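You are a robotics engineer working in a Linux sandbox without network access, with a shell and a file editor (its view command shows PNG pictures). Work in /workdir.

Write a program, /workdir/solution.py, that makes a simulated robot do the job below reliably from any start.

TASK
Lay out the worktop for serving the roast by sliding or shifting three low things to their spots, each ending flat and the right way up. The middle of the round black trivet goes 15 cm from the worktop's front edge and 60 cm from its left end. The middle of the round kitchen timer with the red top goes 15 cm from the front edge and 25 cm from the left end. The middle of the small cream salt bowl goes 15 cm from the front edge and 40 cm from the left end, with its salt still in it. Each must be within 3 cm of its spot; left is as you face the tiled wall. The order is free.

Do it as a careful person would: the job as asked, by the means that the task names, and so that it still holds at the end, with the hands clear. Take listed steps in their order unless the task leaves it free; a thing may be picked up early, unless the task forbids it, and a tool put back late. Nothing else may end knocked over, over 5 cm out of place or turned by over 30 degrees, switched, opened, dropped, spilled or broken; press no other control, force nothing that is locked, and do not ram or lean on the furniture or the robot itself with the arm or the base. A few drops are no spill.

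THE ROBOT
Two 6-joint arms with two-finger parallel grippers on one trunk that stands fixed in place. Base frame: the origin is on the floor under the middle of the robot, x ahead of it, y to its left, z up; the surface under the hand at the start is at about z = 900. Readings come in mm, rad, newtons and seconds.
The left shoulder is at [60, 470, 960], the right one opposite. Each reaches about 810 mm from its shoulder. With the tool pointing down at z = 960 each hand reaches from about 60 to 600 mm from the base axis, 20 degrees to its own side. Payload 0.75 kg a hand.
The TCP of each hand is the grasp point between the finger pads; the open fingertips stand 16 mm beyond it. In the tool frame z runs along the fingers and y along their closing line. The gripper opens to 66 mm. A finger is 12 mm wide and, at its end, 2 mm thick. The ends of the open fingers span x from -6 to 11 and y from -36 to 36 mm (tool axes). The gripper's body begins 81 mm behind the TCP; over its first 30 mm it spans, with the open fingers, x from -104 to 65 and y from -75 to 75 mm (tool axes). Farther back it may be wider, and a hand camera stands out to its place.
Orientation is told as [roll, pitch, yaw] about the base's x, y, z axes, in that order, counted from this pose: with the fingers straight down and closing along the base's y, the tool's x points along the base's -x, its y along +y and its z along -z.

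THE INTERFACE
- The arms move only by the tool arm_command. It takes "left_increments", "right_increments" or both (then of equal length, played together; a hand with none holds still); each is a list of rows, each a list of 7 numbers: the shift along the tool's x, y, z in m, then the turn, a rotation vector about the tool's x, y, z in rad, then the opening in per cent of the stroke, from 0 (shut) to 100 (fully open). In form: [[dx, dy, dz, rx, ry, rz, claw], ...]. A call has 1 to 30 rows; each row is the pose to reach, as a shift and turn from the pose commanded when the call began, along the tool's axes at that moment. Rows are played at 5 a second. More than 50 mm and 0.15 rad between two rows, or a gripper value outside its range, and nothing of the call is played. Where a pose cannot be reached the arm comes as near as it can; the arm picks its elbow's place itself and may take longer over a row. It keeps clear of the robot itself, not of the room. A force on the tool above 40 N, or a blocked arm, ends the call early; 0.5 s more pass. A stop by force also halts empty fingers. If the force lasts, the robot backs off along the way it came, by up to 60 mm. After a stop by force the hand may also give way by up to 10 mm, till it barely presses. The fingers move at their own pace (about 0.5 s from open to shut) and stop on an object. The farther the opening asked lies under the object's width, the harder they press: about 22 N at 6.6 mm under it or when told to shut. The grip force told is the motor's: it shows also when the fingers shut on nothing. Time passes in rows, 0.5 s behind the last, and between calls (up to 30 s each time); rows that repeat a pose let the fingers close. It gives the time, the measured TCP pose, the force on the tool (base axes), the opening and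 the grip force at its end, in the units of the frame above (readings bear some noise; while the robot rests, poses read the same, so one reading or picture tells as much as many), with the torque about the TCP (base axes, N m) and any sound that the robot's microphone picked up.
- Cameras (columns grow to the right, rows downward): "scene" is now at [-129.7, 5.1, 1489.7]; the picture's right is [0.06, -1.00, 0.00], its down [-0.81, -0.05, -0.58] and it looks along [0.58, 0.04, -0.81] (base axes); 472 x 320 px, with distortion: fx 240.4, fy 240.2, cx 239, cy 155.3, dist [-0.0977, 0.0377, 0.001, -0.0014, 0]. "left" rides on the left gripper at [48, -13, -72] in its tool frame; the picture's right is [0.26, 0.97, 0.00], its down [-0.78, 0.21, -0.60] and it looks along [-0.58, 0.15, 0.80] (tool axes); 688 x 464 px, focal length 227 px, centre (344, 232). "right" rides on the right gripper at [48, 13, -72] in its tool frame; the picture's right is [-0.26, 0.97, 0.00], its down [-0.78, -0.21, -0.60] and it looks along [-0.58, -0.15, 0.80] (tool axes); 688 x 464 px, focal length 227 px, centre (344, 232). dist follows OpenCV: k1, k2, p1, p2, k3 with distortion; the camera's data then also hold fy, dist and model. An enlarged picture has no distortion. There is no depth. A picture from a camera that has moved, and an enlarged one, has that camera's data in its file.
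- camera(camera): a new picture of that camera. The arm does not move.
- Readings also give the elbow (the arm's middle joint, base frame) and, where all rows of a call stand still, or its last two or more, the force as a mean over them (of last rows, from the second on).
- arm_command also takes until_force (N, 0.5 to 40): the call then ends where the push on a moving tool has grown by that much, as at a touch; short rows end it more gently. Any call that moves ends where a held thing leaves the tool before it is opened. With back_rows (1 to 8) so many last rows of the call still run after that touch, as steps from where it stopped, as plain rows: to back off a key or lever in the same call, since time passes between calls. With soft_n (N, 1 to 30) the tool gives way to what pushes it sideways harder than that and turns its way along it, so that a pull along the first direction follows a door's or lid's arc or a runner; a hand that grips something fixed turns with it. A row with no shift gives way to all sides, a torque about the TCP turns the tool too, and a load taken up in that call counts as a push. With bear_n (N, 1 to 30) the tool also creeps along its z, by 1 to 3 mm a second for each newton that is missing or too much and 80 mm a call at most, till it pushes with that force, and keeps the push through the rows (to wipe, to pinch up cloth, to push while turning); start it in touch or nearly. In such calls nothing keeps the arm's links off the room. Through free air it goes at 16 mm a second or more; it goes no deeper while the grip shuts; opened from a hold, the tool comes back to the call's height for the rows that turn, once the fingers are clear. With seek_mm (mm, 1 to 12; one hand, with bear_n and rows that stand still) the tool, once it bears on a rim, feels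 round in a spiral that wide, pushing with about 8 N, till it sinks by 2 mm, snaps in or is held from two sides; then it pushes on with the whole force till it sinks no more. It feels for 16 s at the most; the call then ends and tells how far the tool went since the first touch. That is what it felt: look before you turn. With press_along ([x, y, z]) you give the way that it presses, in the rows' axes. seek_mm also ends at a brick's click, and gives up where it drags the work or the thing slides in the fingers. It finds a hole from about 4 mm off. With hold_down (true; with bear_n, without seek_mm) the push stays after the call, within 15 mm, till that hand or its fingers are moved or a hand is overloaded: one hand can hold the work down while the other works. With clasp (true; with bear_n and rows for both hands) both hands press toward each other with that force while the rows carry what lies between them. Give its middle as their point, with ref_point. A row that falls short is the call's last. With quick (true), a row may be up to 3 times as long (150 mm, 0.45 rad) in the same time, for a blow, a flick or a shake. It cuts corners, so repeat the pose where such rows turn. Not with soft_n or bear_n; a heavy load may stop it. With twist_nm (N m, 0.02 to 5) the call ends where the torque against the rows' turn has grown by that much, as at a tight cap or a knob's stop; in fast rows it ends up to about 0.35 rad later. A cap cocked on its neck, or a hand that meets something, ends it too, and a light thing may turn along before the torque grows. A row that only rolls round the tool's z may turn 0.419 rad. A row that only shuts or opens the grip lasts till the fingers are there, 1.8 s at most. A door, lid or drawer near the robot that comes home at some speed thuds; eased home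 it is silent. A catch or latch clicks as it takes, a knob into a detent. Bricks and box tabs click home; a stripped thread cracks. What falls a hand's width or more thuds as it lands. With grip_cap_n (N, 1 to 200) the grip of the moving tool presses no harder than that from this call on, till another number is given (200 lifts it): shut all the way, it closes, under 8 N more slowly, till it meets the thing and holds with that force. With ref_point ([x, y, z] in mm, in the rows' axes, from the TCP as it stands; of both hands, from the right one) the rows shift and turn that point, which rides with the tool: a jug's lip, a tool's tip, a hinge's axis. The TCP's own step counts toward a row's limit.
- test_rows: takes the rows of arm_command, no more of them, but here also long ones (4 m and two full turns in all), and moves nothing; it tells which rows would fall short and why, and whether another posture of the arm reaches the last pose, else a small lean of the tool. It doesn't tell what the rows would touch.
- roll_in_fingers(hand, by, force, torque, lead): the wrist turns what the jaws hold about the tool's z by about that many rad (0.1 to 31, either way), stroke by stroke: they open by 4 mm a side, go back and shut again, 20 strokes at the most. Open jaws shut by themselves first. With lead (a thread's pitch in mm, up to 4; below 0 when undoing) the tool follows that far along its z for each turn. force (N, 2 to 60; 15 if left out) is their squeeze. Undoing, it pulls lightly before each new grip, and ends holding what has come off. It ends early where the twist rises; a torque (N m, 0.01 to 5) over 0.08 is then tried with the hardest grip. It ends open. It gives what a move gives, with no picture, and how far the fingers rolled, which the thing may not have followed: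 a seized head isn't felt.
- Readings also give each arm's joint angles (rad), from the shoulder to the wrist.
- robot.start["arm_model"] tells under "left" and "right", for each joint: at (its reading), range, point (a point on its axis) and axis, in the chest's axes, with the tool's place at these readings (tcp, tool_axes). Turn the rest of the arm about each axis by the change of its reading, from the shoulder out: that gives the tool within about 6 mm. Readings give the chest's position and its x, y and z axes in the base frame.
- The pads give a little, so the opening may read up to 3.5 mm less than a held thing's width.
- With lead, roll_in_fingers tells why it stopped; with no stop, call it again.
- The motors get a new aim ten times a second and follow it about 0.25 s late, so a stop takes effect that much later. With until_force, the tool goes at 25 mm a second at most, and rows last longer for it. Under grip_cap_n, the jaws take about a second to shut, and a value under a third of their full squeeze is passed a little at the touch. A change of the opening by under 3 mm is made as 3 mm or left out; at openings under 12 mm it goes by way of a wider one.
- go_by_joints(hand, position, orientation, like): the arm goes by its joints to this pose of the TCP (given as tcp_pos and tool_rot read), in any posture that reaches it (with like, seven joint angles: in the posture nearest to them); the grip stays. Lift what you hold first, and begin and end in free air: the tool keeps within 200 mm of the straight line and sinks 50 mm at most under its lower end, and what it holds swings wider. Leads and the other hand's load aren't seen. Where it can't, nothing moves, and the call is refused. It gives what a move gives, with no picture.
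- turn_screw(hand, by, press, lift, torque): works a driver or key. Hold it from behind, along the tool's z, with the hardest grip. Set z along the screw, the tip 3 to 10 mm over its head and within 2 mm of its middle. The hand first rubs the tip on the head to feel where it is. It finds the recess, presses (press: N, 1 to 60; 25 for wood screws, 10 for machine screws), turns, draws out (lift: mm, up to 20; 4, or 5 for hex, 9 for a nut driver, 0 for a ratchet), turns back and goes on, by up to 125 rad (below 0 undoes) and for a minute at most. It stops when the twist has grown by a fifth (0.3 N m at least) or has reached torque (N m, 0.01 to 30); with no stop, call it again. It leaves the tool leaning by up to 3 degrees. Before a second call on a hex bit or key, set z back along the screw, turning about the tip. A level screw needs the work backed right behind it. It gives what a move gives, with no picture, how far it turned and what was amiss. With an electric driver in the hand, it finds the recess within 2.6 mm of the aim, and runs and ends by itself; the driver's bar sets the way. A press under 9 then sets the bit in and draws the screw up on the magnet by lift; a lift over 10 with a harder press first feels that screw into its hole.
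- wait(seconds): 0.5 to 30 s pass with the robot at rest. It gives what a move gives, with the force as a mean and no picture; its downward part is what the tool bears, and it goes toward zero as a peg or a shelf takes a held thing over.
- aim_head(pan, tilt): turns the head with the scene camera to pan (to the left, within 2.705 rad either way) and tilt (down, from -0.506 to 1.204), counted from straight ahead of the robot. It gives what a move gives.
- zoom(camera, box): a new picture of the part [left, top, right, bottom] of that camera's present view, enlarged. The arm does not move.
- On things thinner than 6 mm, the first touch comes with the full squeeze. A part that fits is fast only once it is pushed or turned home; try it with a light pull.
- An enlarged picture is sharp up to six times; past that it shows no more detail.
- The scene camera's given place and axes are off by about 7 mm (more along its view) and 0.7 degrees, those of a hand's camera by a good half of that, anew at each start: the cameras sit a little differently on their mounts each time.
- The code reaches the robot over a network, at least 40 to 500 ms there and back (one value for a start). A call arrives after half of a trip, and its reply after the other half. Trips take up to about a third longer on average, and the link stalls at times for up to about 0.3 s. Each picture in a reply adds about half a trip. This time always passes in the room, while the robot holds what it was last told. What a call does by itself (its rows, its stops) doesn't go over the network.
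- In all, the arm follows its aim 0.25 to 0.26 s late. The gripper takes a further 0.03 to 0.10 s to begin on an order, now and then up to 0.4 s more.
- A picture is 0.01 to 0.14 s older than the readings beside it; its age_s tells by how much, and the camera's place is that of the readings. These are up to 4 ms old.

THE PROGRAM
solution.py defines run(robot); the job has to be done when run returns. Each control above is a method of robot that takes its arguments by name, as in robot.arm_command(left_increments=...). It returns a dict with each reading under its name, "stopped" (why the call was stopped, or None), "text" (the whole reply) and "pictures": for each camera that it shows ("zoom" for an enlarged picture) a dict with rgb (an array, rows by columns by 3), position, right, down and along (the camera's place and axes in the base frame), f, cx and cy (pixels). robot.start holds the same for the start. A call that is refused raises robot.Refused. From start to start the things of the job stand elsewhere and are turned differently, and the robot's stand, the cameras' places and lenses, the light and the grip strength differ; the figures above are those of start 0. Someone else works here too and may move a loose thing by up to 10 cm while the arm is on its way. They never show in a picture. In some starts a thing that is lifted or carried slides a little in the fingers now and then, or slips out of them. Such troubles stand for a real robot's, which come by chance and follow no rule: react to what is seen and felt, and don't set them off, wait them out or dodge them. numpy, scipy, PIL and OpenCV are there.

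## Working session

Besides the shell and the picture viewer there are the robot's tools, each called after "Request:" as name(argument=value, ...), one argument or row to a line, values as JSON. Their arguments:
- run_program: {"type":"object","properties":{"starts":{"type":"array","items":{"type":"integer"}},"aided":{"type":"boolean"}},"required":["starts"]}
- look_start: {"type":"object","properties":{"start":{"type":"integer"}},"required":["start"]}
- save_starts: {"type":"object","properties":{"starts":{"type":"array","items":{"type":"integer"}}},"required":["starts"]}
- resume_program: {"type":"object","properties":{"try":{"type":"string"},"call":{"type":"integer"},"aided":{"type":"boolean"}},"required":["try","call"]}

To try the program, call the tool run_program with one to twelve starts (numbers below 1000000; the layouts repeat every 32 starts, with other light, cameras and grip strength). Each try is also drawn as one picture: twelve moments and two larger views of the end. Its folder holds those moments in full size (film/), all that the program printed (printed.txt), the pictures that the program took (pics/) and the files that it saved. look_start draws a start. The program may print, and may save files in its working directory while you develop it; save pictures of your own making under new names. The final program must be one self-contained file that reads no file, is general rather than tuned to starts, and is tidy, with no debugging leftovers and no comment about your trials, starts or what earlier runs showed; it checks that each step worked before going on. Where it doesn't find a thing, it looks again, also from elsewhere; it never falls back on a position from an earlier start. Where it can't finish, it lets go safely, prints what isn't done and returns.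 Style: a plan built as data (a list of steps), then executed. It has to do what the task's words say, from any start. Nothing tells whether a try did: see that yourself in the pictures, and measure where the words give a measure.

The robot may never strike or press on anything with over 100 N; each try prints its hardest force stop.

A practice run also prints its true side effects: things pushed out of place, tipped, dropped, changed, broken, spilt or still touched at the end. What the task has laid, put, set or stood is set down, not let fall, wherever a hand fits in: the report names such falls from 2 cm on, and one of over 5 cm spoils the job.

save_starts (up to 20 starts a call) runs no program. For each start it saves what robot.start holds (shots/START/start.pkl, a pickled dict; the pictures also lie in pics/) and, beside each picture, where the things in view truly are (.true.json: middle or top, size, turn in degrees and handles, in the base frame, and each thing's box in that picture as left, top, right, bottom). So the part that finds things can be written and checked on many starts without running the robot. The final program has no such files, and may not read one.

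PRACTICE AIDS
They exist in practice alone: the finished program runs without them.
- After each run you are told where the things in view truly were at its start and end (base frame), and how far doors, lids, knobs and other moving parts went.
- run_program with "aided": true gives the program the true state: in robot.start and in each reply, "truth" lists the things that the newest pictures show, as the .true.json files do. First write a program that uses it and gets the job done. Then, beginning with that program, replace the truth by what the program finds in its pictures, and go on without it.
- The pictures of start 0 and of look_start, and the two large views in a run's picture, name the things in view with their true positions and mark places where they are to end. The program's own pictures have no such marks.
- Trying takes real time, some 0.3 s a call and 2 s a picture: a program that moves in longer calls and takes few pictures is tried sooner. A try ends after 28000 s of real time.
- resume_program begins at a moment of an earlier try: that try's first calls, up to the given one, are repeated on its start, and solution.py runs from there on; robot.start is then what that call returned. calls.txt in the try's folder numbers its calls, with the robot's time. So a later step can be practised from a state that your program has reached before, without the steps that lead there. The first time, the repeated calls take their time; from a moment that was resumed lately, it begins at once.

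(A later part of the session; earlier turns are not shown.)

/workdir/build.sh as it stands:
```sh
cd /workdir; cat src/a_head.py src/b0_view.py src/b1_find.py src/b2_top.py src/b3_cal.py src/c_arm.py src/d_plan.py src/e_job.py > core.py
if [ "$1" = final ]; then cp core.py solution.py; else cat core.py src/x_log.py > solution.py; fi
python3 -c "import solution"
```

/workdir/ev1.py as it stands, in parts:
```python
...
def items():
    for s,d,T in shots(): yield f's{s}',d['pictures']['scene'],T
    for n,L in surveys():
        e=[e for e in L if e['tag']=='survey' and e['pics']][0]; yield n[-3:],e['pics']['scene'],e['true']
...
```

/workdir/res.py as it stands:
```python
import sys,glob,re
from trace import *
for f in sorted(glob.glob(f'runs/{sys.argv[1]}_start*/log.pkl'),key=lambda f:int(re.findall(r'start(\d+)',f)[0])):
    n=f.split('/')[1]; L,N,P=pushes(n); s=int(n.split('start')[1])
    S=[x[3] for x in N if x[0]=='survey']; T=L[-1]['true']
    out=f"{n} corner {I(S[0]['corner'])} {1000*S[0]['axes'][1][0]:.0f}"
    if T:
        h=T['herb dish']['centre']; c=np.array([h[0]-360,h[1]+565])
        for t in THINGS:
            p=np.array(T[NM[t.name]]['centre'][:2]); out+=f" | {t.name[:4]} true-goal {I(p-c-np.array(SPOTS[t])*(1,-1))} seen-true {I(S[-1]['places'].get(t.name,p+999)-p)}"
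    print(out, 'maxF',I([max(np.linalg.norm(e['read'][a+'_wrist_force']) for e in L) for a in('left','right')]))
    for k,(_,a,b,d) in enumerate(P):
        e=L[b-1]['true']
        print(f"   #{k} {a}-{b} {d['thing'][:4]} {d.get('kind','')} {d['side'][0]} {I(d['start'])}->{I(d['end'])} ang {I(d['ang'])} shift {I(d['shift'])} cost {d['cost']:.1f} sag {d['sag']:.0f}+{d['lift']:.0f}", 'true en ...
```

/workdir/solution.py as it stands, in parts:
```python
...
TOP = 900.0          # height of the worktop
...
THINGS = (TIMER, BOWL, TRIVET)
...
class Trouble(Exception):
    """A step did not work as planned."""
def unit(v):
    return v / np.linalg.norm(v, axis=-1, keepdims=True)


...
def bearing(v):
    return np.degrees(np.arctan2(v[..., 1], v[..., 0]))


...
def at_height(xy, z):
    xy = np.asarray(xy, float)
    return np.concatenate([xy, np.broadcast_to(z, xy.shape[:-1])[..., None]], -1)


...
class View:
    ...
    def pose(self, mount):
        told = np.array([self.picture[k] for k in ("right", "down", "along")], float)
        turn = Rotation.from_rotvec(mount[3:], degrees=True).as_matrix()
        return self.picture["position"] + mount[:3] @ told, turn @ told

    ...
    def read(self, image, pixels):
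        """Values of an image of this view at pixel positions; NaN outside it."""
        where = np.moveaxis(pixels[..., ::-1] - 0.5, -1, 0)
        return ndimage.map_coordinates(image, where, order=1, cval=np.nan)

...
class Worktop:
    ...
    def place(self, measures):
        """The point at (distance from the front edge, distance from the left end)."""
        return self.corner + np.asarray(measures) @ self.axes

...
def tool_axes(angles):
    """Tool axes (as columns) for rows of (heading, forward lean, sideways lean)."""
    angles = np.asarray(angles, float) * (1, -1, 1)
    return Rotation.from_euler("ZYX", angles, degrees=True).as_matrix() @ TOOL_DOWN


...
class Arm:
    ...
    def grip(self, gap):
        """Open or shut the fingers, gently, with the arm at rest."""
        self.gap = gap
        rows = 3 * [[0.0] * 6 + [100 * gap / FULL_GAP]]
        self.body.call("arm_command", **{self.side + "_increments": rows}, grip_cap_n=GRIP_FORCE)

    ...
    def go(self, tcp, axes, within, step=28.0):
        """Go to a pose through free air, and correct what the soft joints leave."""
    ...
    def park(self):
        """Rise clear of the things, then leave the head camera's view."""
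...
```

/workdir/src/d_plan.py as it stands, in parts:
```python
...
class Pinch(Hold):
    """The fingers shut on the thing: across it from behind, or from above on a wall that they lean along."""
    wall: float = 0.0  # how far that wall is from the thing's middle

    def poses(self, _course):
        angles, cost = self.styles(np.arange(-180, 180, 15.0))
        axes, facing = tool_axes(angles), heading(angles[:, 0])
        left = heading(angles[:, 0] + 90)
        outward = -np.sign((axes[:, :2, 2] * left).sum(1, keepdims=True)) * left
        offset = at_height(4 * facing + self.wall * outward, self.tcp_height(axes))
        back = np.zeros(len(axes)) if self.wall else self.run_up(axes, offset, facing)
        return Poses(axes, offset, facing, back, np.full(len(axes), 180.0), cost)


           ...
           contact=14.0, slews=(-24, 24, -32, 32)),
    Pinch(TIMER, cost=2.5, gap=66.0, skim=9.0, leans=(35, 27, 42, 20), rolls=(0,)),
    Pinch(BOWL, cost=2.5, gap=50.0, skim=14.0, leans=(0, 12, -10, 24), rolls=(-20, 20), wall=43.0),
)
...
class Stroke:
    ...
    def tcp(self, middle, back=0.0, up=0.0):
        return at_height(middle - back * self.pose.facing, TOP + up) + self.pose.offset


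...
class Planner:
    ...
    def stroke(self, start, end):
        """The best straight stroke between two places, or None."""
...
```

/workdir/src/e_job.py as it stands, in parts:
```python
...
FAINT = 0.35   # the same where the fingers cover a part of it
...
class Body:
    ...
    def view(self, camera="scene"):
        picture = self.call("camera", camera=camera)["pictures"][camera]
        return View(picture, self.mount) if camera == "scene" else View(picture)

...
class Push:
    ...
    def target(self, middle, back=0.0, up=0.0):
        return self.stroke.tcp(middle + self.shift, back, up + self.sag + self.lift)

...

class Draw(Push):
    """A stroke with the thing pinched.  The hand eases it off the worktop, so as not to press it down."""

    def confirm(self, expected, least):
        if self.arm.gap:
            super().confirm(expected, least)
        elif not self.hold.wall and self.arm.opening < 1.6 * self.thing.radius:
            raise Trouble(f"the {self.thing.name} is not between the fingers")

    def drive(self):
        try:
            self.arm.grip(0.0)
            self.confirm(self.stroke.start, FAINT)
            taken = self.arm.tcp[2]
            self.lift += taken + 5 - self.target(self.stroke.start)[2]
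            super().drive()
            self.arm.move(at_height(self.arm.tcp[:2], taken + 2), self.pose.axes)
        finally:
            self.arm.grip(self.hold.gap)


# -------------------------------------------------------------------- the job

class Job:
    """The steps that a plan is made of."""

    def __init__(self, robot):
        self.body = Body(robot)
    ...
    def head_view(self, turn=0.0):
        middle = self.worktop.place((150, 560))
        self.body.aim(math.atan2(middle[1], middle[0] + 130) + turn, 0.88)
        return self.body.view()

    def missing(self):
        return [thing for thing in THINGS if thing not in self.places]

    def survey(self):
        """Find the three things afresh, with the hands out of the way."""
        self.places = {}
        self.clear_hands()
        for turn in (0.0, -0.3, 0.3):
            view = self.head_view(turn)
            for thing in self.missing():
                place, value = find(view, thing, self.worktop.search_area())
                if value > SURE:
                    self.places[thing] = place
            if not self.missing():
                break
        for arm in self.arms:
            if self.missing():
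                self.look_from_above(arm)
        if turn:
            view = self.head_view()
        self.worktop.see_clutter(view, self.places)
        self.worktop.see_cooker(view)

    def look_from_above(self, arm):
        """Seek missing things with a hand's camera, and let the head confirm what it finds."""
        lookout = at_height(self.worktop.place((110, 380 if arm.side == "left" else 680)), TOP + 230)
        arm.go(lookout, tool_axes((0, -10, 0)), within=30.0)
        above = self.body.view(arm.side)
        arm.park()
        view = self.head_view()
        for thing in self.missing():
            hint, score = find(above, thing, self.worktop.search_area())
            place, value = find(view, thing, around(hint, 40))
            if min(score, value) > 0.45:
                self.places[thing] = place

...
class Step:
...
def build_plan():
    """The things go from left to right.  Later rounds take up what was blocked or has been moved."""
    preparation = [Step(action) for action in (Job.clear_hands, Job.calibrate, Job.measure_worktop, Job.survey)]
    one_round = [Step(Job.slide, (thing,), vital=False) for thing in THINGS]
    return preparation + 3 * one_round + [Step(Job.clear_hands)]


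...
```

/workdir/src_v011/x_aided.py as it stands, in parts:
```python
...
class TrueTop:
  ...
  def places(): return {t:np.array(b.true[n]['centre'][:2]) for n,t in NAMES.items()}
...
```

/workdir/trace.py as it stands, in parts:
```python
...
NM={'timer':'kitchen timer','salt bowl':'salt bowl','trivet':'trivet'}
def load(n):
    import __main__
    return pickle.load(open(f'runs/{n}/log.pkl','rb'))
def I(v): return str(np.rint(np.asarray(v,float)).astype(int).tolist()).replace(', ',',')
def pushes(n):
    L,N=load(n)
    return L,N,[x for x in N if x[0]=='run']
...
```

Request:
run_program(
  starts=[8,14,21],
  aided=true,
)

```text
start 8: the program ran to its end; ended at 219 s after 210 calls; force stops 0; side effects: none; picture: runs/012_start8/film.png
truly, at the start (base frame, mm): kitchen timer middle [403.0, 119.0, 917.0], turned 107.0 degrees; salt bowl middle [401.0, -1.0, 920.0], turned -171.0 degrees; trivet middle [355.0, -268.0, 909.0], turned -99.0 degrees; dial middle [403.0, 119.0, 948.0], turned to 0.0 degrees (shut 0.0, open 355.0); red potato middle [563.0, 235.0, 939.0], turned -45.0 degrees; bay leaf middle [575.0, -15.0, 905.0], turned -86.0 degrees; herb dish middle [590.0, -15.0, 909.0], turned -90.0 degrees; top drawer unit drawer middle [462.0, 212.0, 779.0], slid to 0.0 (shut 0.0, open 475.0); heat dial middle [535.0, -355.0, 972.0], turned to -60.0 degrees (shut -60.0, open 60.0); bay leaf middle [604.0, -15.0, 905.0], turned -95.0 degrees; red potato middle [578.0, 332.0, 939.0], turned -61.0 degrees; red potato middle [638.0, 240.0, 941.0], turned 16.0 degrees; timer key middle [545.0, -419.0, 963.0], slid to -0.0 (shut 0.0, open 2.0)
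truly, at the end (base frame, mm): kitchen timer middle [372.0, 299.0, 917.0], turned 106.0 degrees; salt bowl middle [382.0, 149.0, 920.0], turned -174.0 degrees; trivet middle [382.0, -49.0, 909.0], turned -114.0 degrees; dial middle [372.0, 299.0, 948.0], turned to 0.0 degrees (shut 0.0, open 355.0); clear key middle [545.0, -458.0, 963.0], slid to -0.0 (shut 0.0, open 2.0); garlic bulb middle [560.0, 485.0, 948.0], turned -90.0 degrees; timer key middle [545.0, -419.0, 963.0], slid to -0.0 (shut 0.0, open 2.0); heat dial middle [535.0, -355.0, 972.0], turned to -60.0 degrees (shut -60.0, open 60.0); red potato middle [578.0, 332.0, 939.0], turned -61.0 degrees; red potato middle [563.0, 235.0, 939.0], turned -45.0 degrees; wooden board middle [625.0, 365.0, 911.0], turned -87.0 degrees; carrot middle [630.0, 410.0, 938.0], turned -6.0 degrees; onion middle [680.0, 480.0, 961.0], turned -90.0 degrees; red potato middle [641.0, 321.0, 936.0], turned -72.0 degrees
truly, parts that move: dial turns from 0 (shut) to 355 (open) degrees: 0 at the start, 0 to 0 on the way, 0 at the end; top drawer unit drawer slides from 0 (shut) to 475 (open) mm: 0 at the start, 0 to 0 on the way, 0 at the end; heat dial turns from -60 (shut) to 60 (open) degrees: -60 at the start, -60 to -60 on the way, -60 at the end; timer key slides from 0 (shut) to 2 (open) mm: -0 at the start, -0 to -0 on the way, -0 at the end; clear key slides from 0 (shut) to 2 (open) mm: -0 at the start, -0 to -0 on the way, -0 at the end; second drawer unit drawer slides from 0 (shut) to 475 (open) mm: 0 at the start, 0 to 0 on the way, 0 at the end; left pantry cupboard door turns from 0 (shut) to 108 (open) degrees: 0 at the start, 0 to 0 on the way, 0 at the end
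Looking again: the trivet has left the fingers.
Looking again: the trivet has left the fingers.
Done: the timer is 7 mm from its spot.
Done: the salt bowl is 1 mm from its spot.
Done: the trivet is 3 mm from its spot.

start 14: the program ran to its end; ended at 192 s after 176 calls; force stops 0; side effects: none; picture: runs/012_start14/film.png
truly, at the start (base frame, mm): kitchen timer middle [380.0, -18.0, 917.0], turned -154.0 degrees; salt bowl middle [494.0, -170.0, 920.0], turned -136.0 degrees; trivet middle [409.0, -445.0, 909.0], turned -129.0 degrees; dial middle [380.0, -18.0, 948.0], turned to 0.0 degrees (shut 0.0, open 355.0); garlic bulb middle [610.0, 285.0, 948.0], turned -90.0 degrees; bay leaf middle [625.0, -215.0, 905.0], turned -86.0 degrees; herb dish middle [640.0, -215.0, 909.0], turned -90.0 degrees
truly, at the end (base frame, mm): kitchen timer middle [421.0, 99.0, 917.0], turned -152.0 degrees; salt bowl middle [432.0, -54.0, 920.0], turned -137.0 degrees; trivet middle [433.0, -252.0, 909.0], turned -141.0 degrees; heat dial middle [585.0, -555.0, 972.0], turned to -60.0 degrees (shut -60.0, open 60.0); timer key middle [595.0, -619.0, 963.0], slid to -0.0 (shut 0.0, open 2.0); clear key middle [595.0, -658.0, 963.0], slid to -0.0 (shut 0.0, open 2.0); garlic bulb middle [610.0, 285.0, 948.0], turned -90.0 degrees; dial middle [421.0, 99.0, 948.0], turned to 0.0 degrees (shut 0.0, open 355.0)
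truly, parts that move: dial turns from 0 (shut) to 355 (open) degrees: 0 at the start, 0 to 0 on the way, 0 at the end; heat dial turns from -60 (shut) to 60 (open) degrees: -60 at the start, -60 to -60 on the way, -60 at the end; top drawer unit drawer slides from 0 (shut) to 475 (open) mm: 0 at the start, 0 to 0 on the way, 0 at the end; second drawer unit drawer slides from 0 (shut) to 475 (open) mm: 0 at the start, 0 to 0 on the way, 0 at the end; clear key slides from 0 (shut) to 2 (open) mm: -0 at the start, -0 to -0 on the way, -0 at the end; left pantry cupboard door turns from 0 (shut) to 108 (open) degrees: 0 at the start, 0 to 0 on the way, 0 at the end; timer key slides from 0 (shut) to 2 (open) mm: -0 at the start, -0 to -0 on the way, -0 at the end
Looking again: the trivet has left the fingers.
Done: the timer is 9 mm from its spot.
Done: the salt bowl is 4 mm from its spot.
Done: the trivet is 3 mm from its spot.

start 21: the program ran to its end; ended at 190 s after 172 calls; force stops 0; side effects: none; picture: runs/012_start21/film.png
truly, at the start (base frame, mm): kitchen timer middle [315.0, 261.0, 917.0], turned 61.0 degrees; salt bowl middle [445.0, 37.0, 920.0], turned -49.0 degrees; trivet middle [370.0, -182.0, 909.0], turned -112.0 degrees; dial middle [315.0, 261.0, 948.0], turned to 0.0 degrees (shut 0.0, open 355.0); red potato middle [563.0, 235.0, 939.0], turned -45.0 degrees; red potato middle [578.0, 332.0, 939.0], turned -61.0 degrees; top drawer unit drawer middle [462.0, 212.0, 779.0], slid to 0.0 (shut 0.0, open 475.0); bay leaf middle [575.0, -15.0, 905.0], turned -86.0 degrees; red potato middle [638.0, 240.0, 941.0], turned 16.0 degrees; herb dish middle [590.0, -15.0, 909.0], turned -90.0 degrees; heat dial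 middle [536.0, -355.0, 972.0], turned to -60.0 degrees (shut -60.0, open 60.0); bay leaf middle [604.0, -15.0, 905.0], turned -95.0 degrees; red potato middle [641.0, 321.0, 936.0], turned -72.0 degrees; wooden board middle [625.0, 365.0, 911.0], turned -87.0 degrees; garlic bulb middle [560.0, 485.0, 948.0], turned -90.0 degrees; red potato middle [708.0, 240.0, 940.0], turned -11.0 degrees
truly, at the end (base frame, mm): kitchen timer middle [375.0, 302.0, 917.0], turned 63.0 degrees; salt bowl middle [383.0, 148.0, 920.0], turned -58.0 degrees; trivet middle [384.0, -50.0, 909.0], turned -125.0 degrees; dial middle [375.0, 302.0, 948.0], turned to 0.2 degrees (shut 0.0, open 355.0); clear key middle [545.0, -458.0, 963.0], slid to -0.0 (shut 0.0, open 2.0); garlic bulb middle [560.0, 485.0, 948.0], turned -90.0 degrees; timer key middle [545.0, -419.0, 963.0], slid to -0.0 (shut 0.0, open 2.0); heat dial middle [536.0, -355.0, 972.0], turned to -60.0 degrees (shut -60.0, open 60.0); red potato middle [578.0, 332.0, 939.0], turned -61.0 degrees; red potato middle [563.0, 235.0, 939.0], turned -45.0 degrees; wooden board middle [625.0, 365.0, 911.0], turned -87.0 degrees; carrot middle [630.0, 410.0, 938.0], turned -6.0 degrees; onion middle [680.0, 480.0, 961.0], turned -90.0 degrees; red potato middle [641.0, 321.0, 936.0], turned -72.0 degrees
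truly, parts that move: dial turns from 0 (shut) to 355 (open) degrees: 0 at the start, 0 to 0.2 on the way, 0.2 at the end; top drawer unit drawer slides from 0 (shut) to 475 (open) mm: 0 at the start, 0 to 0 on the way, 0 at the end; heat dial turns from -60 (shut) to 60 (open) degrees: -60 at the start, -60 to -60 on the way, -60 at the end; clear key slides from 0 (shut) to 2 (open) mm: -0 at the start, -0 to -0 on the way, -0 at the end; timer key slides from 0 (shut) to 2 (open) mm: -0 at the start, -0 to -0 on the way, -0 at the end; second drawer unit drawer slides from 0 (shut) to 475 (open) mm: 0 at the start, 0 to 0 on the way, 0 at the end; left pantry cupboard door turns from 0 (shut) to 108 (open) degrees: 0 at the start, 0 to 0 on the way, 0 at the end
Looking again: the timer is not where it should be.
Looking again: the trivet has left the fingers.
Done: the timer is 6 mm from its spot.
Done: the salt bowl is 2 mm from its spot.
Done: the trivet is 3 mm from its spot.
```

```bash
cd /workdir && python3 res.py 012; cat > tp.py <<'E'
from trace import *
L,N,P=pushes(sys.argv[1])
for k in sys.argv[2:]:
    _,a,b,d=P[int(k)]; s=d['side']; nm=NM[d['thing']]; print('#',k,d['thing'],I(d['ang']),I(d['offset']))
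    for i in range(a,b):
        e=L[i]; r=e['read']; t=e['true'].get(nm)
        if e['name']=='arm_command': print(f"\n {i} {e['tag'][:5]} tcp {I(r[s+'_tcp_pos'])} gap {r[s+'_finger_gap']:.0f} g {r[s+'_gripper_force']:.0f} Fz {r[s+'_wrist_force'][2]:.0f}",end='')
        else:
            fs=[x[3] for x in N if x[0] in('find','find_by_outline') and x[1]==i+1 and x[3][0]==d['thing'] and (x[0]=='find' or x[3][1])]
            if fs: print(f" | {e['args']['camera'][0]} {I(t['centre'])} {I(fs[0][2][0][:2]-t['centre'][:2])} {fs[0][2][1]:.2f}",end='')
    print()
E
python3 tp.py 012_start14 0 1
```

```text
012_start8 corner [230,549] -1 | time true-goal [-8,-1] seen-true [1,-1] | salt true-goal [2,-1] seen-true [-1,-1] | triv true-goal [2,1] seen-true [1,-1] maxF [27,17]
   #0 12-61 time Draw l [404,118]->[380,299] ang [-75,35,0] shift [-5,-5] cost 3.9 sag 3+6 true end [372,299]
   #1 65-108 salt Draw l [402,-1]->[380,149] ang [-120,0,20] shift [-1,0] cost 3.8 sag 3+3 true end [382,149]
   #2 112-142 triv Push r [354,-271]->[380,-51] ang [59,15,0] shift [-22,9] cost 3.9 sag 2+0 true end [375,-184]
   #3 146-178 triv Push r [374,-185]->[380,-51] ang [64,15,0] shift [-25,6] cost 3.7 sag 2+0 true end [387,-81]
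   #4 182-206 triv Push r [387,-84]->[380,-51] ang [77,15,0] shift [-3,1] cost 3.5 sag 3+0 true end [382,-49]
012_start14 corner [281,349] -1 | time true-goal [-9,-1] seen-true [1,0] | salt true-goal [2,-4] seen-true [0,-1] | triv true-goal [3,-2] seen-true [1,-1] maxF [22,22]
   #0 12-57 time Draw l [381,-18]->[431,99] ang [-90,35,0] shift [-12,-5] cost 3.8 sag 3+6 true end [421,99]
   #1 61-101 salt Draw r [496,-171]->[431,-51] ang [-90,0,20] shift [3,2] cost 3.8 sag 3+2 true end [432,-54]
   #2 105-141 triv Push r [409,-448]->[431,-251] ang [60,15,0] shift [-24,11] cost 3.8 sag -0+0 true end [429,-318]
   #3 145-172 triv Push r [429,-319]->[431,-251] ang [65,15,0] shift [-8,4] cost 3.6 sag -0+0 true end [433,-252]
012_start21 corner [231,549] -0 | time true-goal [-5,2] seen-true [1,-1] | salt true-goal [3,-2] seen-true [-1,0] | triv true-goal [4,0] seen-true [0,-1] maxF [25,18]
   #0 12-15 time Draw l [315,260]->[381,299] ang [-90,35,0] shift [8,-10] cost 3.7 sag 3+0 true end [335,205]
   #1 18-61 time Draw l [347,168]->[381,299] ang [-90,35,0] shift [-4,-1] cost 3.8 sag 3+6 true end [375,302]
   #2 65-105 salt Draw l [445,36]->[381,149] ang [-120,0,20] shift [2,6] cost 3.8 sag 3+3 true end [383,148]
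   #3 109-140 triv Push r [370,-184]->[381,-51] ang [61,15,0] shift [-25,11] cost 3.7 sag -1+0 true end [389,-84]
   #4 144-168 triv Push r [389,-85]->[381,-51] ang [80,15,0] shift [-9,2] cost 3.5 sag -1+0 true end [384,-50]
# 0 timer [-90,35,0] [0,-4,26]

 12 hover tcp [377,24,1001] gap 66 g 0 Fz -3
 13 hover tcp [383,27,1013] gap 66 g 0 Fz -3 | l [380,-18,917] [0,2] 0.91 | s [380,-18,917] [1,0] 0.96
 16 come_ tcp [378,32,988] gap 66 g 0 Fz 2 | s [380,-18,917] [1,0] 0.97
 18 come_ tcp [381,27,981] gap 66 g 0 Fz 6 | s [380,-18,917] [1,0] 0.97
 20 come_ tcp [380,29,965] gap 66 g 0 Fz 5 | s [380,-18,917] [1,0] 0.97
 22 come_ tcp [381,29,953] gap 66 g 0 Fz 6 | s [380,-18,917] [1,0] 0.97
 24 come_ tcp [381,29,939] gap 66 g 0 Fz 6 | s [380,-18,917] [1,0] 0.97
 26 close tcp [379,29,928] gap 66 g 0 Fz 5
 27 close tcp [377,16,932] gap 66 g 0 Fz -2
 28 close tcp [380,12,927] gap 66 g 0 Fz -1
 29 close tcp [382,4,930] gap 66 g 0 Fz -1
 30 close tcp [381,-3,927] gap 66 g 0 Fz -1
 31 close tcp [381,-14,928] gap 66 g 0 Fz -1
 32 close tcp [380,-23,929] gap 66 g 0 Fz -1
 33 drive tcp [380,-24,929] gap 61 g 10 Fz 3
 34 drive tcp [387,-3,928] gap 61 g 9 Fz -4
 35 drive tcp [384,-11,936] gap 61 g 10 Fz -10 | s [384,-6,926] [13,-1] 0.85
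 37 drive tcp [386,9,928] gap 61 g 9 Fz -3
 38 drive tcp [381,3,937] gap 61 g 10 Fz -9 | s [382,8,926] [12,0] 0.87
 40 drive tcp [390,20,933] gap 61 g 9 Fz -4 | s [390,26,922] [9,0] 0.84
 42 drive tcp [396,33,934] gap 61 g 10 Fz -4 | s [397,40,924] [10,-1] 0.86
 44 drive tcp [400,49,935] gap 61 g 10 Fz -5 | s [401,55,924] [10,1] 0.88
 46 drive tcp [408,63,936] gap 61 g 10 Fz -4 | s [409,70,925] [12,1] 0.88
 48 drive tcp [413,79,934] gap 61 g 10 Fz -5 | s [414,86,923] [10,1] 0.87
 50 drive tcp [419,88,934] gap 61 g 10 Fz -4 | s [420,95,923] [10,2] 0.89
 52 drive tcp [419,91,934] gap 61 g 10 Fz -7 | s [420,99,923] [10,1] 0.89
 54 drive tcp [419,92,932] gap 61 g 10 Fz -3
 55 drive tcp [420,92,934] gap 66 g 0 Fz -4
 56 run tcp [422,144,943] gap 66 g 0 Fz -2
# 1 salt bowl [-90,0,20] [-43,-4,39]

 61 hover tcp [450,-169,1016] gap 50 g 0 Fz -6
 62 hover tcp [457,-177,1025] gap 50 g 0 Fz -10 | r [494,-170,920] [7,3] 1.00 | s [494,-170,920] [2,-1] 0.85
 65 come_ tcp [451,-172,1004] gap 50 g 0 Fz 6 | s [494,-170,920] [1,0] 0.68
 67 come_ tcp [459,-176,990] gap 50 g 0 Fz 7 | s [494,-170,920] [1,-1] 0.62
 69 come_ tcp [453,-169,976] gap 50 g 0 Fz 7 | s [494,-170,920] [1,-1] 0.55 | r [494,-170,920] [5,3] 0.90
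 72 come_ tcp [458,-176,966] gap 50 g 0 Fz 6 | s [494,-170,920] [1,0] 0.56
 74 come_ tcp [452,-170,953] gap 50 g 0 Fz 7 | s [494,-170,920] [4,2] 0.46 | r [494,-170,920] [5,2] 0.90
 77 close tcp [458,-176,942] gap 50 g 0 Fz 7
 78 close tcp [454,-172,940] gap 50 g 0 Fz 7
 79 drive tcp [452,-172,938] gap 4 g 14 Fz 1
 80 drive tcp [449,-154,944] gap 4 g 14 Fz -4 | s [489,-153,929] [7,-2] 0.46
 82 drive tcp [438,-142,942] gap 4 g 14 Fz -4 | s [479,-142,926] [2,-1] 0.52
 84 drive tcp [431,-128,945] gap 4 g 14 Fz -5 | s [472,-128,929] [8,-2] 0.47
 86 drive tcp [423,-114,943] gap 4 g 14 Fz -2 | s [463,-114,927] [9,2] 0.37
 88 drive tcp [416,-100,943] gap 4 g 14 Fz -6 | s [456,-100,927] [6,1] 0.39
 90 drive tcp [408,-85,943] gap 4 g 15 Fz -6 | s [449,-85,927] [5,0] 0.37
 92 drive tcp [400,-72,943] gap 4 g 14 Fz -6 | s [440,-72,928] [6,2] 0.35
 94 drive tcp [393,-57,944] gap 4 g 14 Fz -5 | s [434,-57,929] [4,0] 0.33
 96 drive tcp [391,-53,945] gap 4 g 14 Fz -6 | s [432,-53,929] [4,1] 0.32
 98 drive tcp [390,-54,939] gap 4 g 14 Fz 4
 99 drive tcp [390,-54,938] gap 50 g 0 Fz 2
 100 run tcp [391,-50,944] gap 50 g 0 Fz -3
```

```bash
cd /workdir && python3 - <<'E'
s=open('src/e_job.py').read()
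a=s.index('class Draw(Push):'); b=s.index('# -------------------------------------------------------------------- the job')
s=s[:a]+'''class Draw(Push):
    """A stroke with the thing pinched.  The hand takes its weight, so as not to press it down."""

    def confirm(self, expected, least):
        if self.arm.gap:
            super().confirm(expected, least)
        elif self.arm.opening < self.hold.held:
            raise Trouble(f"the {self.thing.name} is not between the fingers")

    def drive(self):
        self.arm.grip(0.0)
        taken = self.arm.tcp[2]
        try:
            self.confirm(self.stroke.start, FAINT)
            self.lift += taken + 3 - self.target(self.stroke.start)[2]
            super().drive()
        finally:
            self.let_go(taken + 1)

    def let_go(self, height):
        try:
            self.arm.go(at_height(self.arm.tcp[:2], height), self.pose.axes, within=4.0, step=6.0)
        finally:
            self.arm.grip(self.hold.gap)


'''+s[b:]
s=s.replace('''    preparation = [Step(action) for action in (Job.clear_hands, Job.calibrate, Job.measure_worktop, Job.survey)]
    one_round = [Step(Job.slide, (thing,), vital=False) for thing in THINGS]
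''','''    preparation = [Step(Job.clear_hands), Step(Job.calibrate), Step(Job.measure_worktop)]
    one_round = [Step(Job.survey, vital=False)] + [Step(Job.slide, (thing,), vital=False) for thing in THINGS]
''')
open('src/e_job.py','w').write(s)
s=open('src/d_plan.py').read()
s=s.replace('''    wall: float = 0.0  # how far''','''    held: float        # least opening that shows that they have it
    wall: float = 0.0  # how far''')
s=s.replace("leans=(35, 27, 42, 20), rolls=(0,)),","leans=(35, 27, 42, 20), rolls=(0,), held=50.0),")
s=s.replace("rolls=(-20, 20), wall=43.0),","rolls=(-20, 20), held=1.0, wall=43.0),")
open('src/d_plan.py','w').write(s)
E
sh build.sh && cat >> solution.py <<'E'

import dataclasses
HOLDS=tuple(dataclasses.replace(h,cost=-1.0 if isinstance(h,Pinch) else h.cost) for h in HOLDS)
_survey=Job.survey; FIRST=[1]
def survey(self):
    global SURE
    SURE=1.01 if FIRST else 0.7
    _survey(self)
    if FIRST: print('lookout found',{t.name:p.round() for t,p in self.places.items()}); FIRST.pop()
Job.survey=survey
E
python3 -c "import solution"
```

```text
(no output)
```

Request:
run_program(
  starts=[7,12,18],
  aided=true,
)

```text
start 7: the program ran to its end; ended at 236 s after 142 calls; force stops 0; side effects: none; picture: runs/013_start7/film.png
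truly, at the start (base frame, mm): kitchen timer middle [334.0, -30.0, 917.0], turned 117.0 degrees; salt bowl middle [385.0, -146.0, 920.0], turned 17.0 degrees; trivet middle [352.0, -348.0, 909.0], turned 109.0 degrees; dial middle [334.0, -30.0, 948.0], turned to 0.0 degrees (shut 0.0, open 355.0); red potato middle [563.0, 85.0, 939.0], turned -45.0 degrees; bay leaf middle [575.0, -165.0, 905.0], turned -86.0 degrees; herb dish middle [590.0, -165.0, 909.0], turned -90.0 degrees; bay leaf middle [604.0, -165.0, 905.0], turned -95.0 degrees; heat dial middle [536.0, -505.0, 972.0], turned to -60.0 degrees (shut -60.0, open 60.0); red potato middle [578.0, 182.0, 939.0], turned -61.0 degrees; top drawer unit drawer middle [462.0, 62.0, 779.0], slid to 0.0 (shut 0.0, open 475.0); red potato middle [638.0, 90.0, 941.0], turned 16.0 degrees; timer key middle [545.0, -569.0, 963.0], slid to -0.0 (shut 0.0, open 2.0); red potato middle [641.0, 171.0, 936.0], turned -72.0 degrees; wooden board middle [625.0, 215.0, 911.0], turned -87.0 degrees; garlic bulb middle [560.0, 335.0, 948.0], turned -90.0 degrees
truly, at the end (base frame, mm): kitchen timer middle [334.0, -30.0, 917.0], turned 117.0 degrees; salt bowl middle [385.0, -146.0, 920.0], turned 17.0 degrees; trivet middle [352.0, -348.0, 909.0], turned 109.0 degrees; heat dial middle [536.0, -505.0, 972.0], turned to -60.0 degrees (shut -60.0, open 60.0); timer key middle [545.0, -569.0, 963.0], slid to -0.0 (shut 0.0, open 2.0); clear key middle [545.0, -608.0, 963.0], slid to -0.0 (shut 0.0, open 2.0); garlic bulb middle [560.0, 335.0, 948.0], turned -90.0 degrees; slow cooker pot middle [700.0, -550.0, 1036.0], turned -90.0 degrees
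truly, parts that move: dial turns from 0 (shut) to 355 (open) degrees: 0 at the start, 0 to 0 on the way, 0 at the end; heat dial turns from -60 (shut) to 60 (open) degrees: -60 at the start, -60 to -60 on the way, -60 at the end; top drawer unit drawer slides from 0 (shut) to 475 (open) mm: 0 at the start, 0 to 0 on the way, 0 at the end; timer key slides from 0 (shut) to 2 (open) mm: -0 at the start, -0 to -0 on the way, -0 at the end; clear key slides from 0 (shut) to 2 (open) mm: -0 at the start, -0 to -0 on the way, -0 at the end
Could not survey: the left arm did not get where it was sent.
Could not slide: the left arm did not get where it was sent.
Could not slide: the left arm did not get where it was sent.
Could not slide: the left arm did not get where it was sent.
Could not survey: the left arm did not get where it was sent.
Could not slide: the left arm did not get where it was sent.
Could not slide: the left arm did not get where it was sent.
Could not slide: the left arm did not get where it was sent.
Could not survey: the left arm did not get where it was sent.
Could not slide: the left arm did not get where it was sent.
Could not slide: the left arm did not get where it was sent.
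Could not slide: the left arm did not get where it was sent.
Not done: the timer is not seen standing on its spot.
Not done: the salt bowl is not seen standing on its spot.
Not done: the trivet is not seen standing on its spot.

start 12: the program ran to its end; ended at 251 s after 173 calls; force stops 0; side effects: none; picture: runs/013_start12/film.png
truly, at the start (base frame, mm): kitchen timer middle [462.0, 140.0, 917.0], turned 125.0 degrees; salt bowl middle [418.0, -29.0, 920.0], turned 36.0 degrees; trivet middle [477.0, -257.0, 909.0], turned 6.0 degrees; dial middle [462.0, 140.0, 948.0], turned to 0.0 degrees (shut 0.0, open 355.0); red potato middle [613.0, 185.0, 939.0], turned -45.0 degrees; bay leaf middle [625.0, -65.0, 905.0], turned -86.0 degrees; top drawer unit drawer middle [512.0, 162.0, 779.0], slid to 0.0 (shut 0.0, open 475.0); herb dish middle [640.0, -65.0, 909.0], turned -90.0 degrees; bay leaf middle [654.0, -65.0, 905.0], turned -95.0 degrees; red potato middle [628.0, 282.0, 939.0], turned -61.0 degrees
truly, at the end (base frame, mm): kitchen timer middle [421.0, 247.0, 917.0], turned 122.0 degrees; salt bowl middle [429.0, 92.0, 920.0], turned 13.0 degrees; trivet middle [430.0, -98.0, 909.0], turned 11.0 degrees; dial middle [421.0, 247.0, 948.0], turned to 0.0 degrees (shut 0.0, open 355.0); clear key middle [595.0, -508.0, 963.0], slid to -0.0 (shut 0.0, open 2.0); timer key middle [595.0, -469.0, 963.0], slid to -0.0 (shut 0.0, open 2.0); heat dial middle [586.0, -405.0, 972.0], turned to -60.0 degrees (shut -60.0, open 60.0); garlic bulb middle [610.0, 435.0, 948.0], turned -90.0 degrees
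truly, parts that move: dial turns from 0 (shut) to 355 (open) degrees: 0 at the start, 0 to 0 on the way, 0 at the end; top drawer unit drawer slides from 0 (shut) to 475 (open) mm: 0 at the start, 0 to 0 on the way, 0 at the end; heat dial turns from -60 (shut) to 60 (open) degrees: -60 at the start, -60 to -60 on the way, -60 at the end; clear key slides from 0 (shut) to 2 (open) mm: -0 at the start, -0 to -0 on the way, -0 at the end; timer key slides from 0 (shut) to 2 (open) mm: -0 at the start, -0 to -0 on the way, -0 at the end; second drawer unit drawer slides from 0 (shut) to 475 (open) mm: 0 at the start, 0 to 0 on the way, 0 at the end; left pantry cupboard door turns from 0 (shut) to 108 (open) degrees: 0 at the start, 0 to 0 on the way, 0 at the end
lookout found {'timer': array([465., 141.]), 'salt bowl': array([419., -30.]), 'trivet': array([ 477., -259.])}
Looking again: the timer is not where it should be.
Done: the timer is 9 mm from its spot.
Done: the salt bowl is 8 mm from its spot.
Done: the trivet is 1 mm from its spot.

start 18: the program ran to its end; ended at 303 s after 169 calls; force stops 12, the hardest at 40 N; side effects: none; picture: runs/013_start18/film.png
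truly, at the start (base frame, mm): kitchen timer middle [396.0, 244.0, 917.0], turned 127.0 degrees; salt bowl middle [330.0, 130.0, 920.0], turned -26.0 degrees; trivet middle [376.0, -230.0, 909.0], turned 149.0 degrees; dial middle [396.0, 244.0, 948.0], turned to 0.0 degrees (shut 0.0, open 355.0); red potato middle [563.0, 335.0, 939.0], turned -45.0 degrees; red potato middle [578.0, 432.0, 939.0], turned -61.0 degrees; red potato middle [638.0, 340.0, 941.0], turned 16.0 degrees; red potato middle [641.0, 421.0, 936.0], turned -72.0 degrees; top drawer unit drawer middle [462.0, 312.0, 779.0], slid to 0.0 (shut 0.0, open 475.0); wooden board middle [625.0, 465.0, 911.0], turned -87.0 degrees; heat dial middle [536.0, -255.0, 972.0], turned to -60.0 degrees (shut -60.0, open 60.0); bay leaf middle [575.0, 85.0, 905.0], turned -86.0 degrees; herb dish middle [590.0, 85.0, 909.0], turned -90.0 degrees; red potato middle [708.0, 340.0, 940.0], turned -11.0 degrees; bay leaf middle [604.0, 85.0, 905.0], turned -95.0 degrees; garlic bulb middle [560.0, 585.0, 948.0], turned -90.0 degrees
truly, at the end (base frame, mm): kitchen timer middle [396.0, 244.0, 917.0], turned 127.0 degrees; salt bowl middle [330.0, 130.0, 920.0], turned -26.0 degrees; trivet middle [376.0, -230.0, 909.0], turned 149.0 degrees; dial middle [396.0, 244.0, 948.0], turned to 0.0 degrees (shut 0.0, open 355.0); garlic bulb middle [560.0, 585.0, 948.0], turned -90.0 degrees; red potato middle [578.0, 432.0, 939.0], turned -61.0 degrees; red potato middle [563.0, 335.0, 939.0], turned -45.0 degrees; heat dial middle [536.0, -255.0, 972.0], turned to -60.0 degrees (shut -60.0, open 60.0); wooden board middle [625.0, 465.0, 911.0], turned -87.0 degrees; top drawer unit drawer middle [462.0, 312.0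, 779.0], slid to 0.0 (shut 0.0, open 475.0); red potato middle [641.0, 421.0, 936.0], turned -72.0 degrees; red potato middle [638.0, 340.0, 941.0], turned 16.0 degrees; carrot middle [630.0, 510.0, 938.0], turned -6.0 degrees; oval measuring spoon middle [656.0, -516.0, 904.0], turned -168.0 degrees
truly, parts that move: dial turns from 0 (shut) to 355 (open) degrees: 0 at the start, 0 to 0 on the way, 0 at the end; top drawer unit drawer slides from 0 (shut) to 475 (open) mm: 0 at the start, 0 to 0 on the way, 0 at the end; heat dial turns from -60 (shut) to 60 (open) degrees: -60 at the start, -60 to -60 on the way, -60 at the end; clear key slides from 0 (shut) to 2 (open) mm: -0 at the start, -0 to -0 on the way, -0 at the end; timer key slides from 0 (shut) to 2 (open) mm: -0 at the start, -0 to -0 on the way, -0 at the end
Could not survey: the right arm met with resistance.
Could not slide: the right arm met with resistance.
Could not slide: the right arm met with resistance.
Could not slide: the right arm met with resistance.
Could not survey: the right arm met with resistance.
Could not slide: the right arm met with resistance.
Could not slide: the right arm met with resistance.
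Could not slide: the right arm met with resistance.
Could not survey: the right arm met with resistance.
Could not slide: the right arm met with resistance.
Could not slide: the right arm met with resistance.
Could not slide: the right arm met with resistance.
Not done: the timer is 155 mm from its spot.
Not done: the salt bowl is 130 mm from its spot.
Not done: the trivet is not seen standing on its spot.
```

```bash
cd /workdir && python3 - <<'E'
from trace import *
for n,s in(('013_start7','left'),('013_start18','right')):
    L,N=load(n); print(n)
    for i,e in enumerate(L[:36]):
        r=e['read']
        if e['name']=='arm_command' and s+'_increments' in e['args']:
            m=[x[3] for x in N if x[0]=='move' and x[1]<=i<x[2]][0]
            print(i,e['tag'],'n',len(e['args'][s+'_increments']),'to',I(m[1]),'tcp',I(r[s+'_tcp_pos']),'rot',I(np.degrees(r[s+'_tool_rot'])),'F',I(r[s+'_wrist_force']),'J',I(np.degrees(r[s+'_joint angles'])),r['stopped'] and r['stopped'][:150])
    print([(x[3][0],I(x[3][2][0]),round(float(x[3][2][1]),2)) for x in N if x[0]=='find'][9:18])
E
```

```text
013_start7
0 park n 16 to [260,480,1110] tcp [259,482,1108] rot [-1,0,0] F [10,0,7] J [-4,-29,0,108,1,101,-4] None
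16 survey n 18 to [340,19,1130] tcp [323,83,1112] rot [2,9,0] F [-15,21,-15] J [53,36,0,25,7,125,57] None
17 survey n 7 to [340,19,1130] tcp [322,82,1112] rot [2,9,0] F [-14,20,-13] J [54,37,0,23,7,126,57] None
18 survey n 7 to [340,19,1130] tcp [323,80,1111] rot [2,9,0] F [1,0,4] J [54,38,0,23,7,126,57] None
19 survey n 7 to [340,19,1130] tcp [323,79,1111] rot [1,8,0] F [-14,20,-13] J [54,38,0,22,7,126,57] None
20 park n 15 to [260,480,1110] tcp [255,483,1106] rot [-1,0,1] F [11,0,8] J [-5,-30,0,109,1,101,-4] None
27 survey n 18 to [340,19,1130] tcp [324,82,1110] rot [2,8,0] F [-13,19,-14] J [53,38,0,22,7,126,57] None
28 survey n 7 to [340,19,1130] tcp [325,80,1106] rot [2,9,0] F [8,-10,9] J [53,38,0,23,7,126,57] None
29 survey n 7 to [340,19,1130] tcp [324,78,1107] rot [2,9,0] F [-6,9,-6] J [54,38,0,23,8,125,57] None
30 survey n 7 to [340,19,1130] tcp [324,77,1109] rot [1,9,0] F [-5,7,-3] J [54,39,0,21,8,126,57] None
31 park n 15 to [260,480,1110] tcp [254,479,1106] rot [-1,0,1] F [9,0,9] J [-3,-30,0,110,1,101,-3] None
[('timer', '[333,-30]', 0.97), ('salt bowl', '[385,-147]', 0.98), ('trivet', '[352,-349]', 0.96), ('timer', '[333,-29]', 0.97), ('salt bowl', '[385,-145]', 1.0), ('trivet', '[352,-349]', 0.96), ('timer', '[334,-30]', 0.97), ('salt bowl', '[385,-146]', 0.99), ('trivet', '[351,-350]', 0.96)]
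013_start18
1 park n 18 to [260,-520,1110] tcp [261,-521,1105] rot [1,1,0] F [-2,2,-2] J [-15,-28,0,108,1,100,-15] None
21 survey n 19 to [342,-32,1130] tcp [334,-90,1121] rot [1,8,0] F [0,1,-1] J [51,35,0,25,8,123,55] stopped in row 18 (right hand): the force on the tool passed its limit at 40 N (the readings are from after the stop); the commanded pose is now the m
22 park n 16 to [260,-520,1110] tcp [256,-524,1109] rot [1,0,0] F [9,-2,8] J [-17,-28,0,107,1,101,-16] None
34 survey n 19 to [342,-32,1130] tcp [334,-81,1108] rot [-1,7,0] F [-2,-3,-5] J [53,37,0,24,7,123,56] stopped in row 18 (right hand): the force on the tool passed its limit at 40 N (the readings are from after the stop); the commanded pose is now the m
35 park n 17 to [260,-520,1110] tcp [255,-524,1108] rot [1,0,0] F [10,-2,8] J [-16,-28,0,108,1,101,-16] None
[('timer', '[398,253]', 0.97), ('timer', '[399,245]', 0.96), ('salt bowl', '[333,140]', 0.57), ('salt bowl', '[331,129]', 0.99), ('trivet', '[247,387]', 0.25), ('trivet', '[225,423]', 0.25), ('timer', '[399,245]', 0.96), ('salt bowl', '[331,129]', 0.99), ('trivet', '[376,-232]', 0.95)]
```

View /workdir/runs/013_start18/film.png

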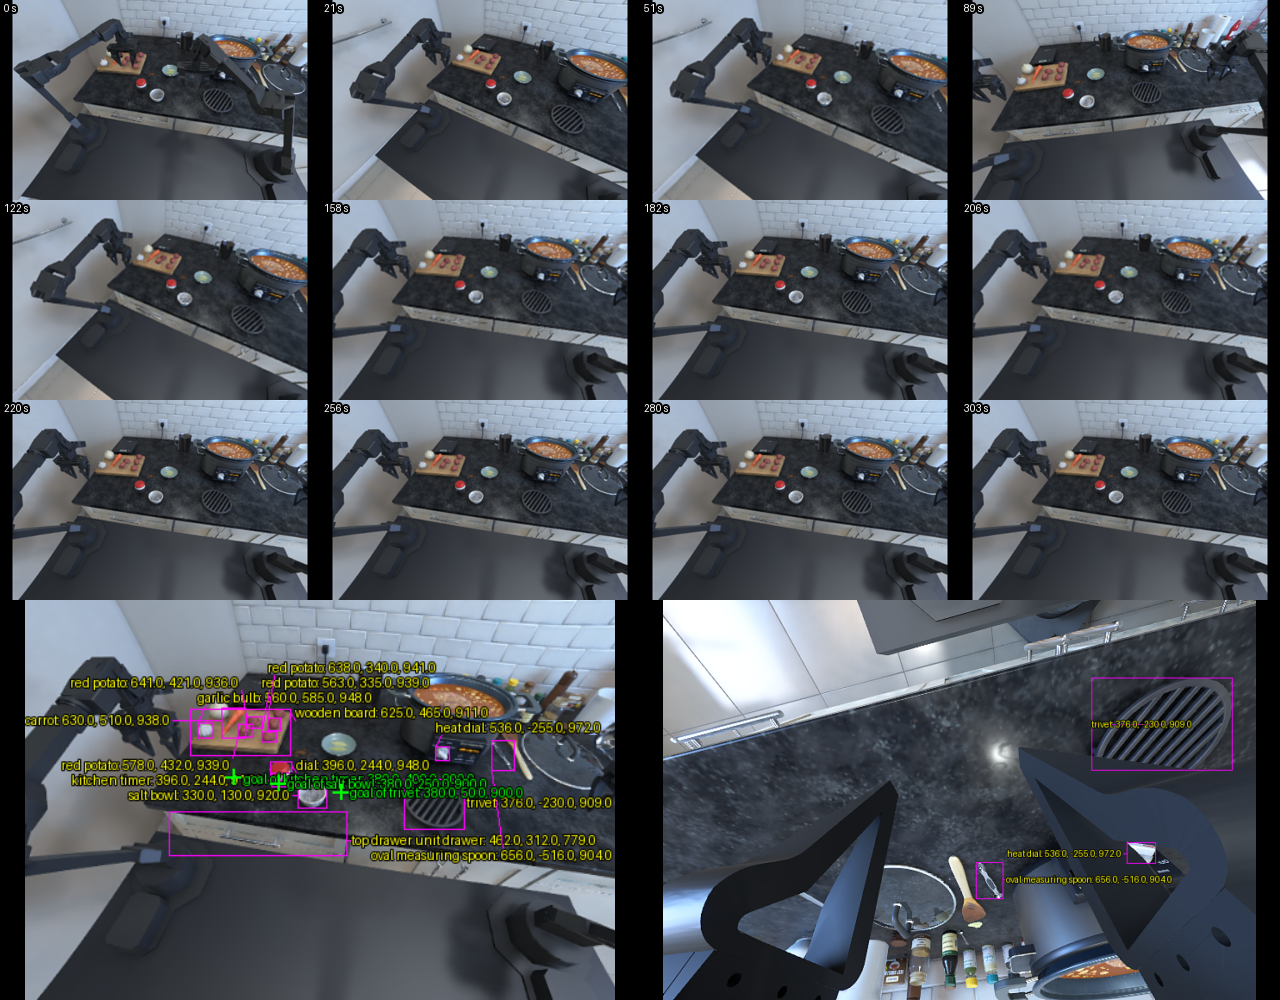

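```bash
cd /workdir && python3 - <<'E'
s=open('src/e_job.py').read()
a=s.index('    def look_from_above(self, arm):'); b=s.index('        view = self.head_view()\n        for thing in self.missing():\n            hint')
s=s[:a]+'''    def look_from_above(self, arm):
        """Seek missing things with a hand's camera, and let the head confirm what it finds."""
        span = self.worktop.place((150, 400 if arm.side == "left" else 750)) - arm.shoulder[:2]
        lookout = arm.shoulder[:2] + unit(span) * np.clip(np.linalg.norm(span) - 130, 230, 400)
        try:
            arm.go(at_height(lookout, TOP + 220), tool_axes((bearing(span), 10, 0)), within=30.0)
        except Trouble as trouble:
            print(f"Looking from where the hand is: {trouble}.")
        above = self.body.view(arm.side)
        arm.park()
'''+s[b:]
open('src/e_job.py','w').write(s)
E
tail -12 solution.py > /tmp/ov.py; cat /tmp/ov.py | head -5; sh build.sh; sed -n '/^import dataclasses/,$p' /tmp/ov.py >> solution.py; python3 -c "import solution"; python3 res.py 013
```

```text
    try: _run(robot)
    finally: pickle.dump((LOG,NOTES),open('log.pkl','wb'))

import dataclasses
HOLDS=tuple(dataclasses.replace(h,cost=-1.0 if isinstance(h,Pinch) else h.cost) for h in HOLDS)
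013_start7 corner [230,399] -0 | time true-goal [-46,-180] seen-true [999,999] | salt true-goal [5,-146] seen-true [999,999] | triv true-goal [-28,-148] seen-true [999,999] maxF [30,11]
013_start12 corner [281,499] -1 | time true-goal [-9,-3] seen-true [0,0] | salt true-goal [-1,-8] seen-true [1,0] | triv true-goal [0,2] seen-true [0,-2] maxF [32,30]
   #0 28-31 time Draw l [465,141]->[430,249] ang [-75,35,0] shift [0,0] cost 0.2 sag 3+0 true end [415,177]
   #1 34-69 time Draw l [417,176]->[430,249] ang [-105,35,0] shift [-6,-6] cost 0.1 sag 3+0 true end [421,247]
   #2 73-117 salt Draw l [419,-30]->[430,99] ang [-120,0,20] shift [-4,0] cost 0.3 sag 3+-3 true end [429,92]
   #3 121-165 triv Push r [477,-259]->[430,-101] ang [89,-5,0] shift [-2,6] cost 2.4 sag -0+0 true end [430,-98]
013_start18 corner [233,648] -1 | time true-goal [16,-156] seen-true [2,0] | salt true-goal [-50,-120] seen-true [0,-1] | triv true-goal [-4,-280] seen-true [999,999] maxF [22,40]
```

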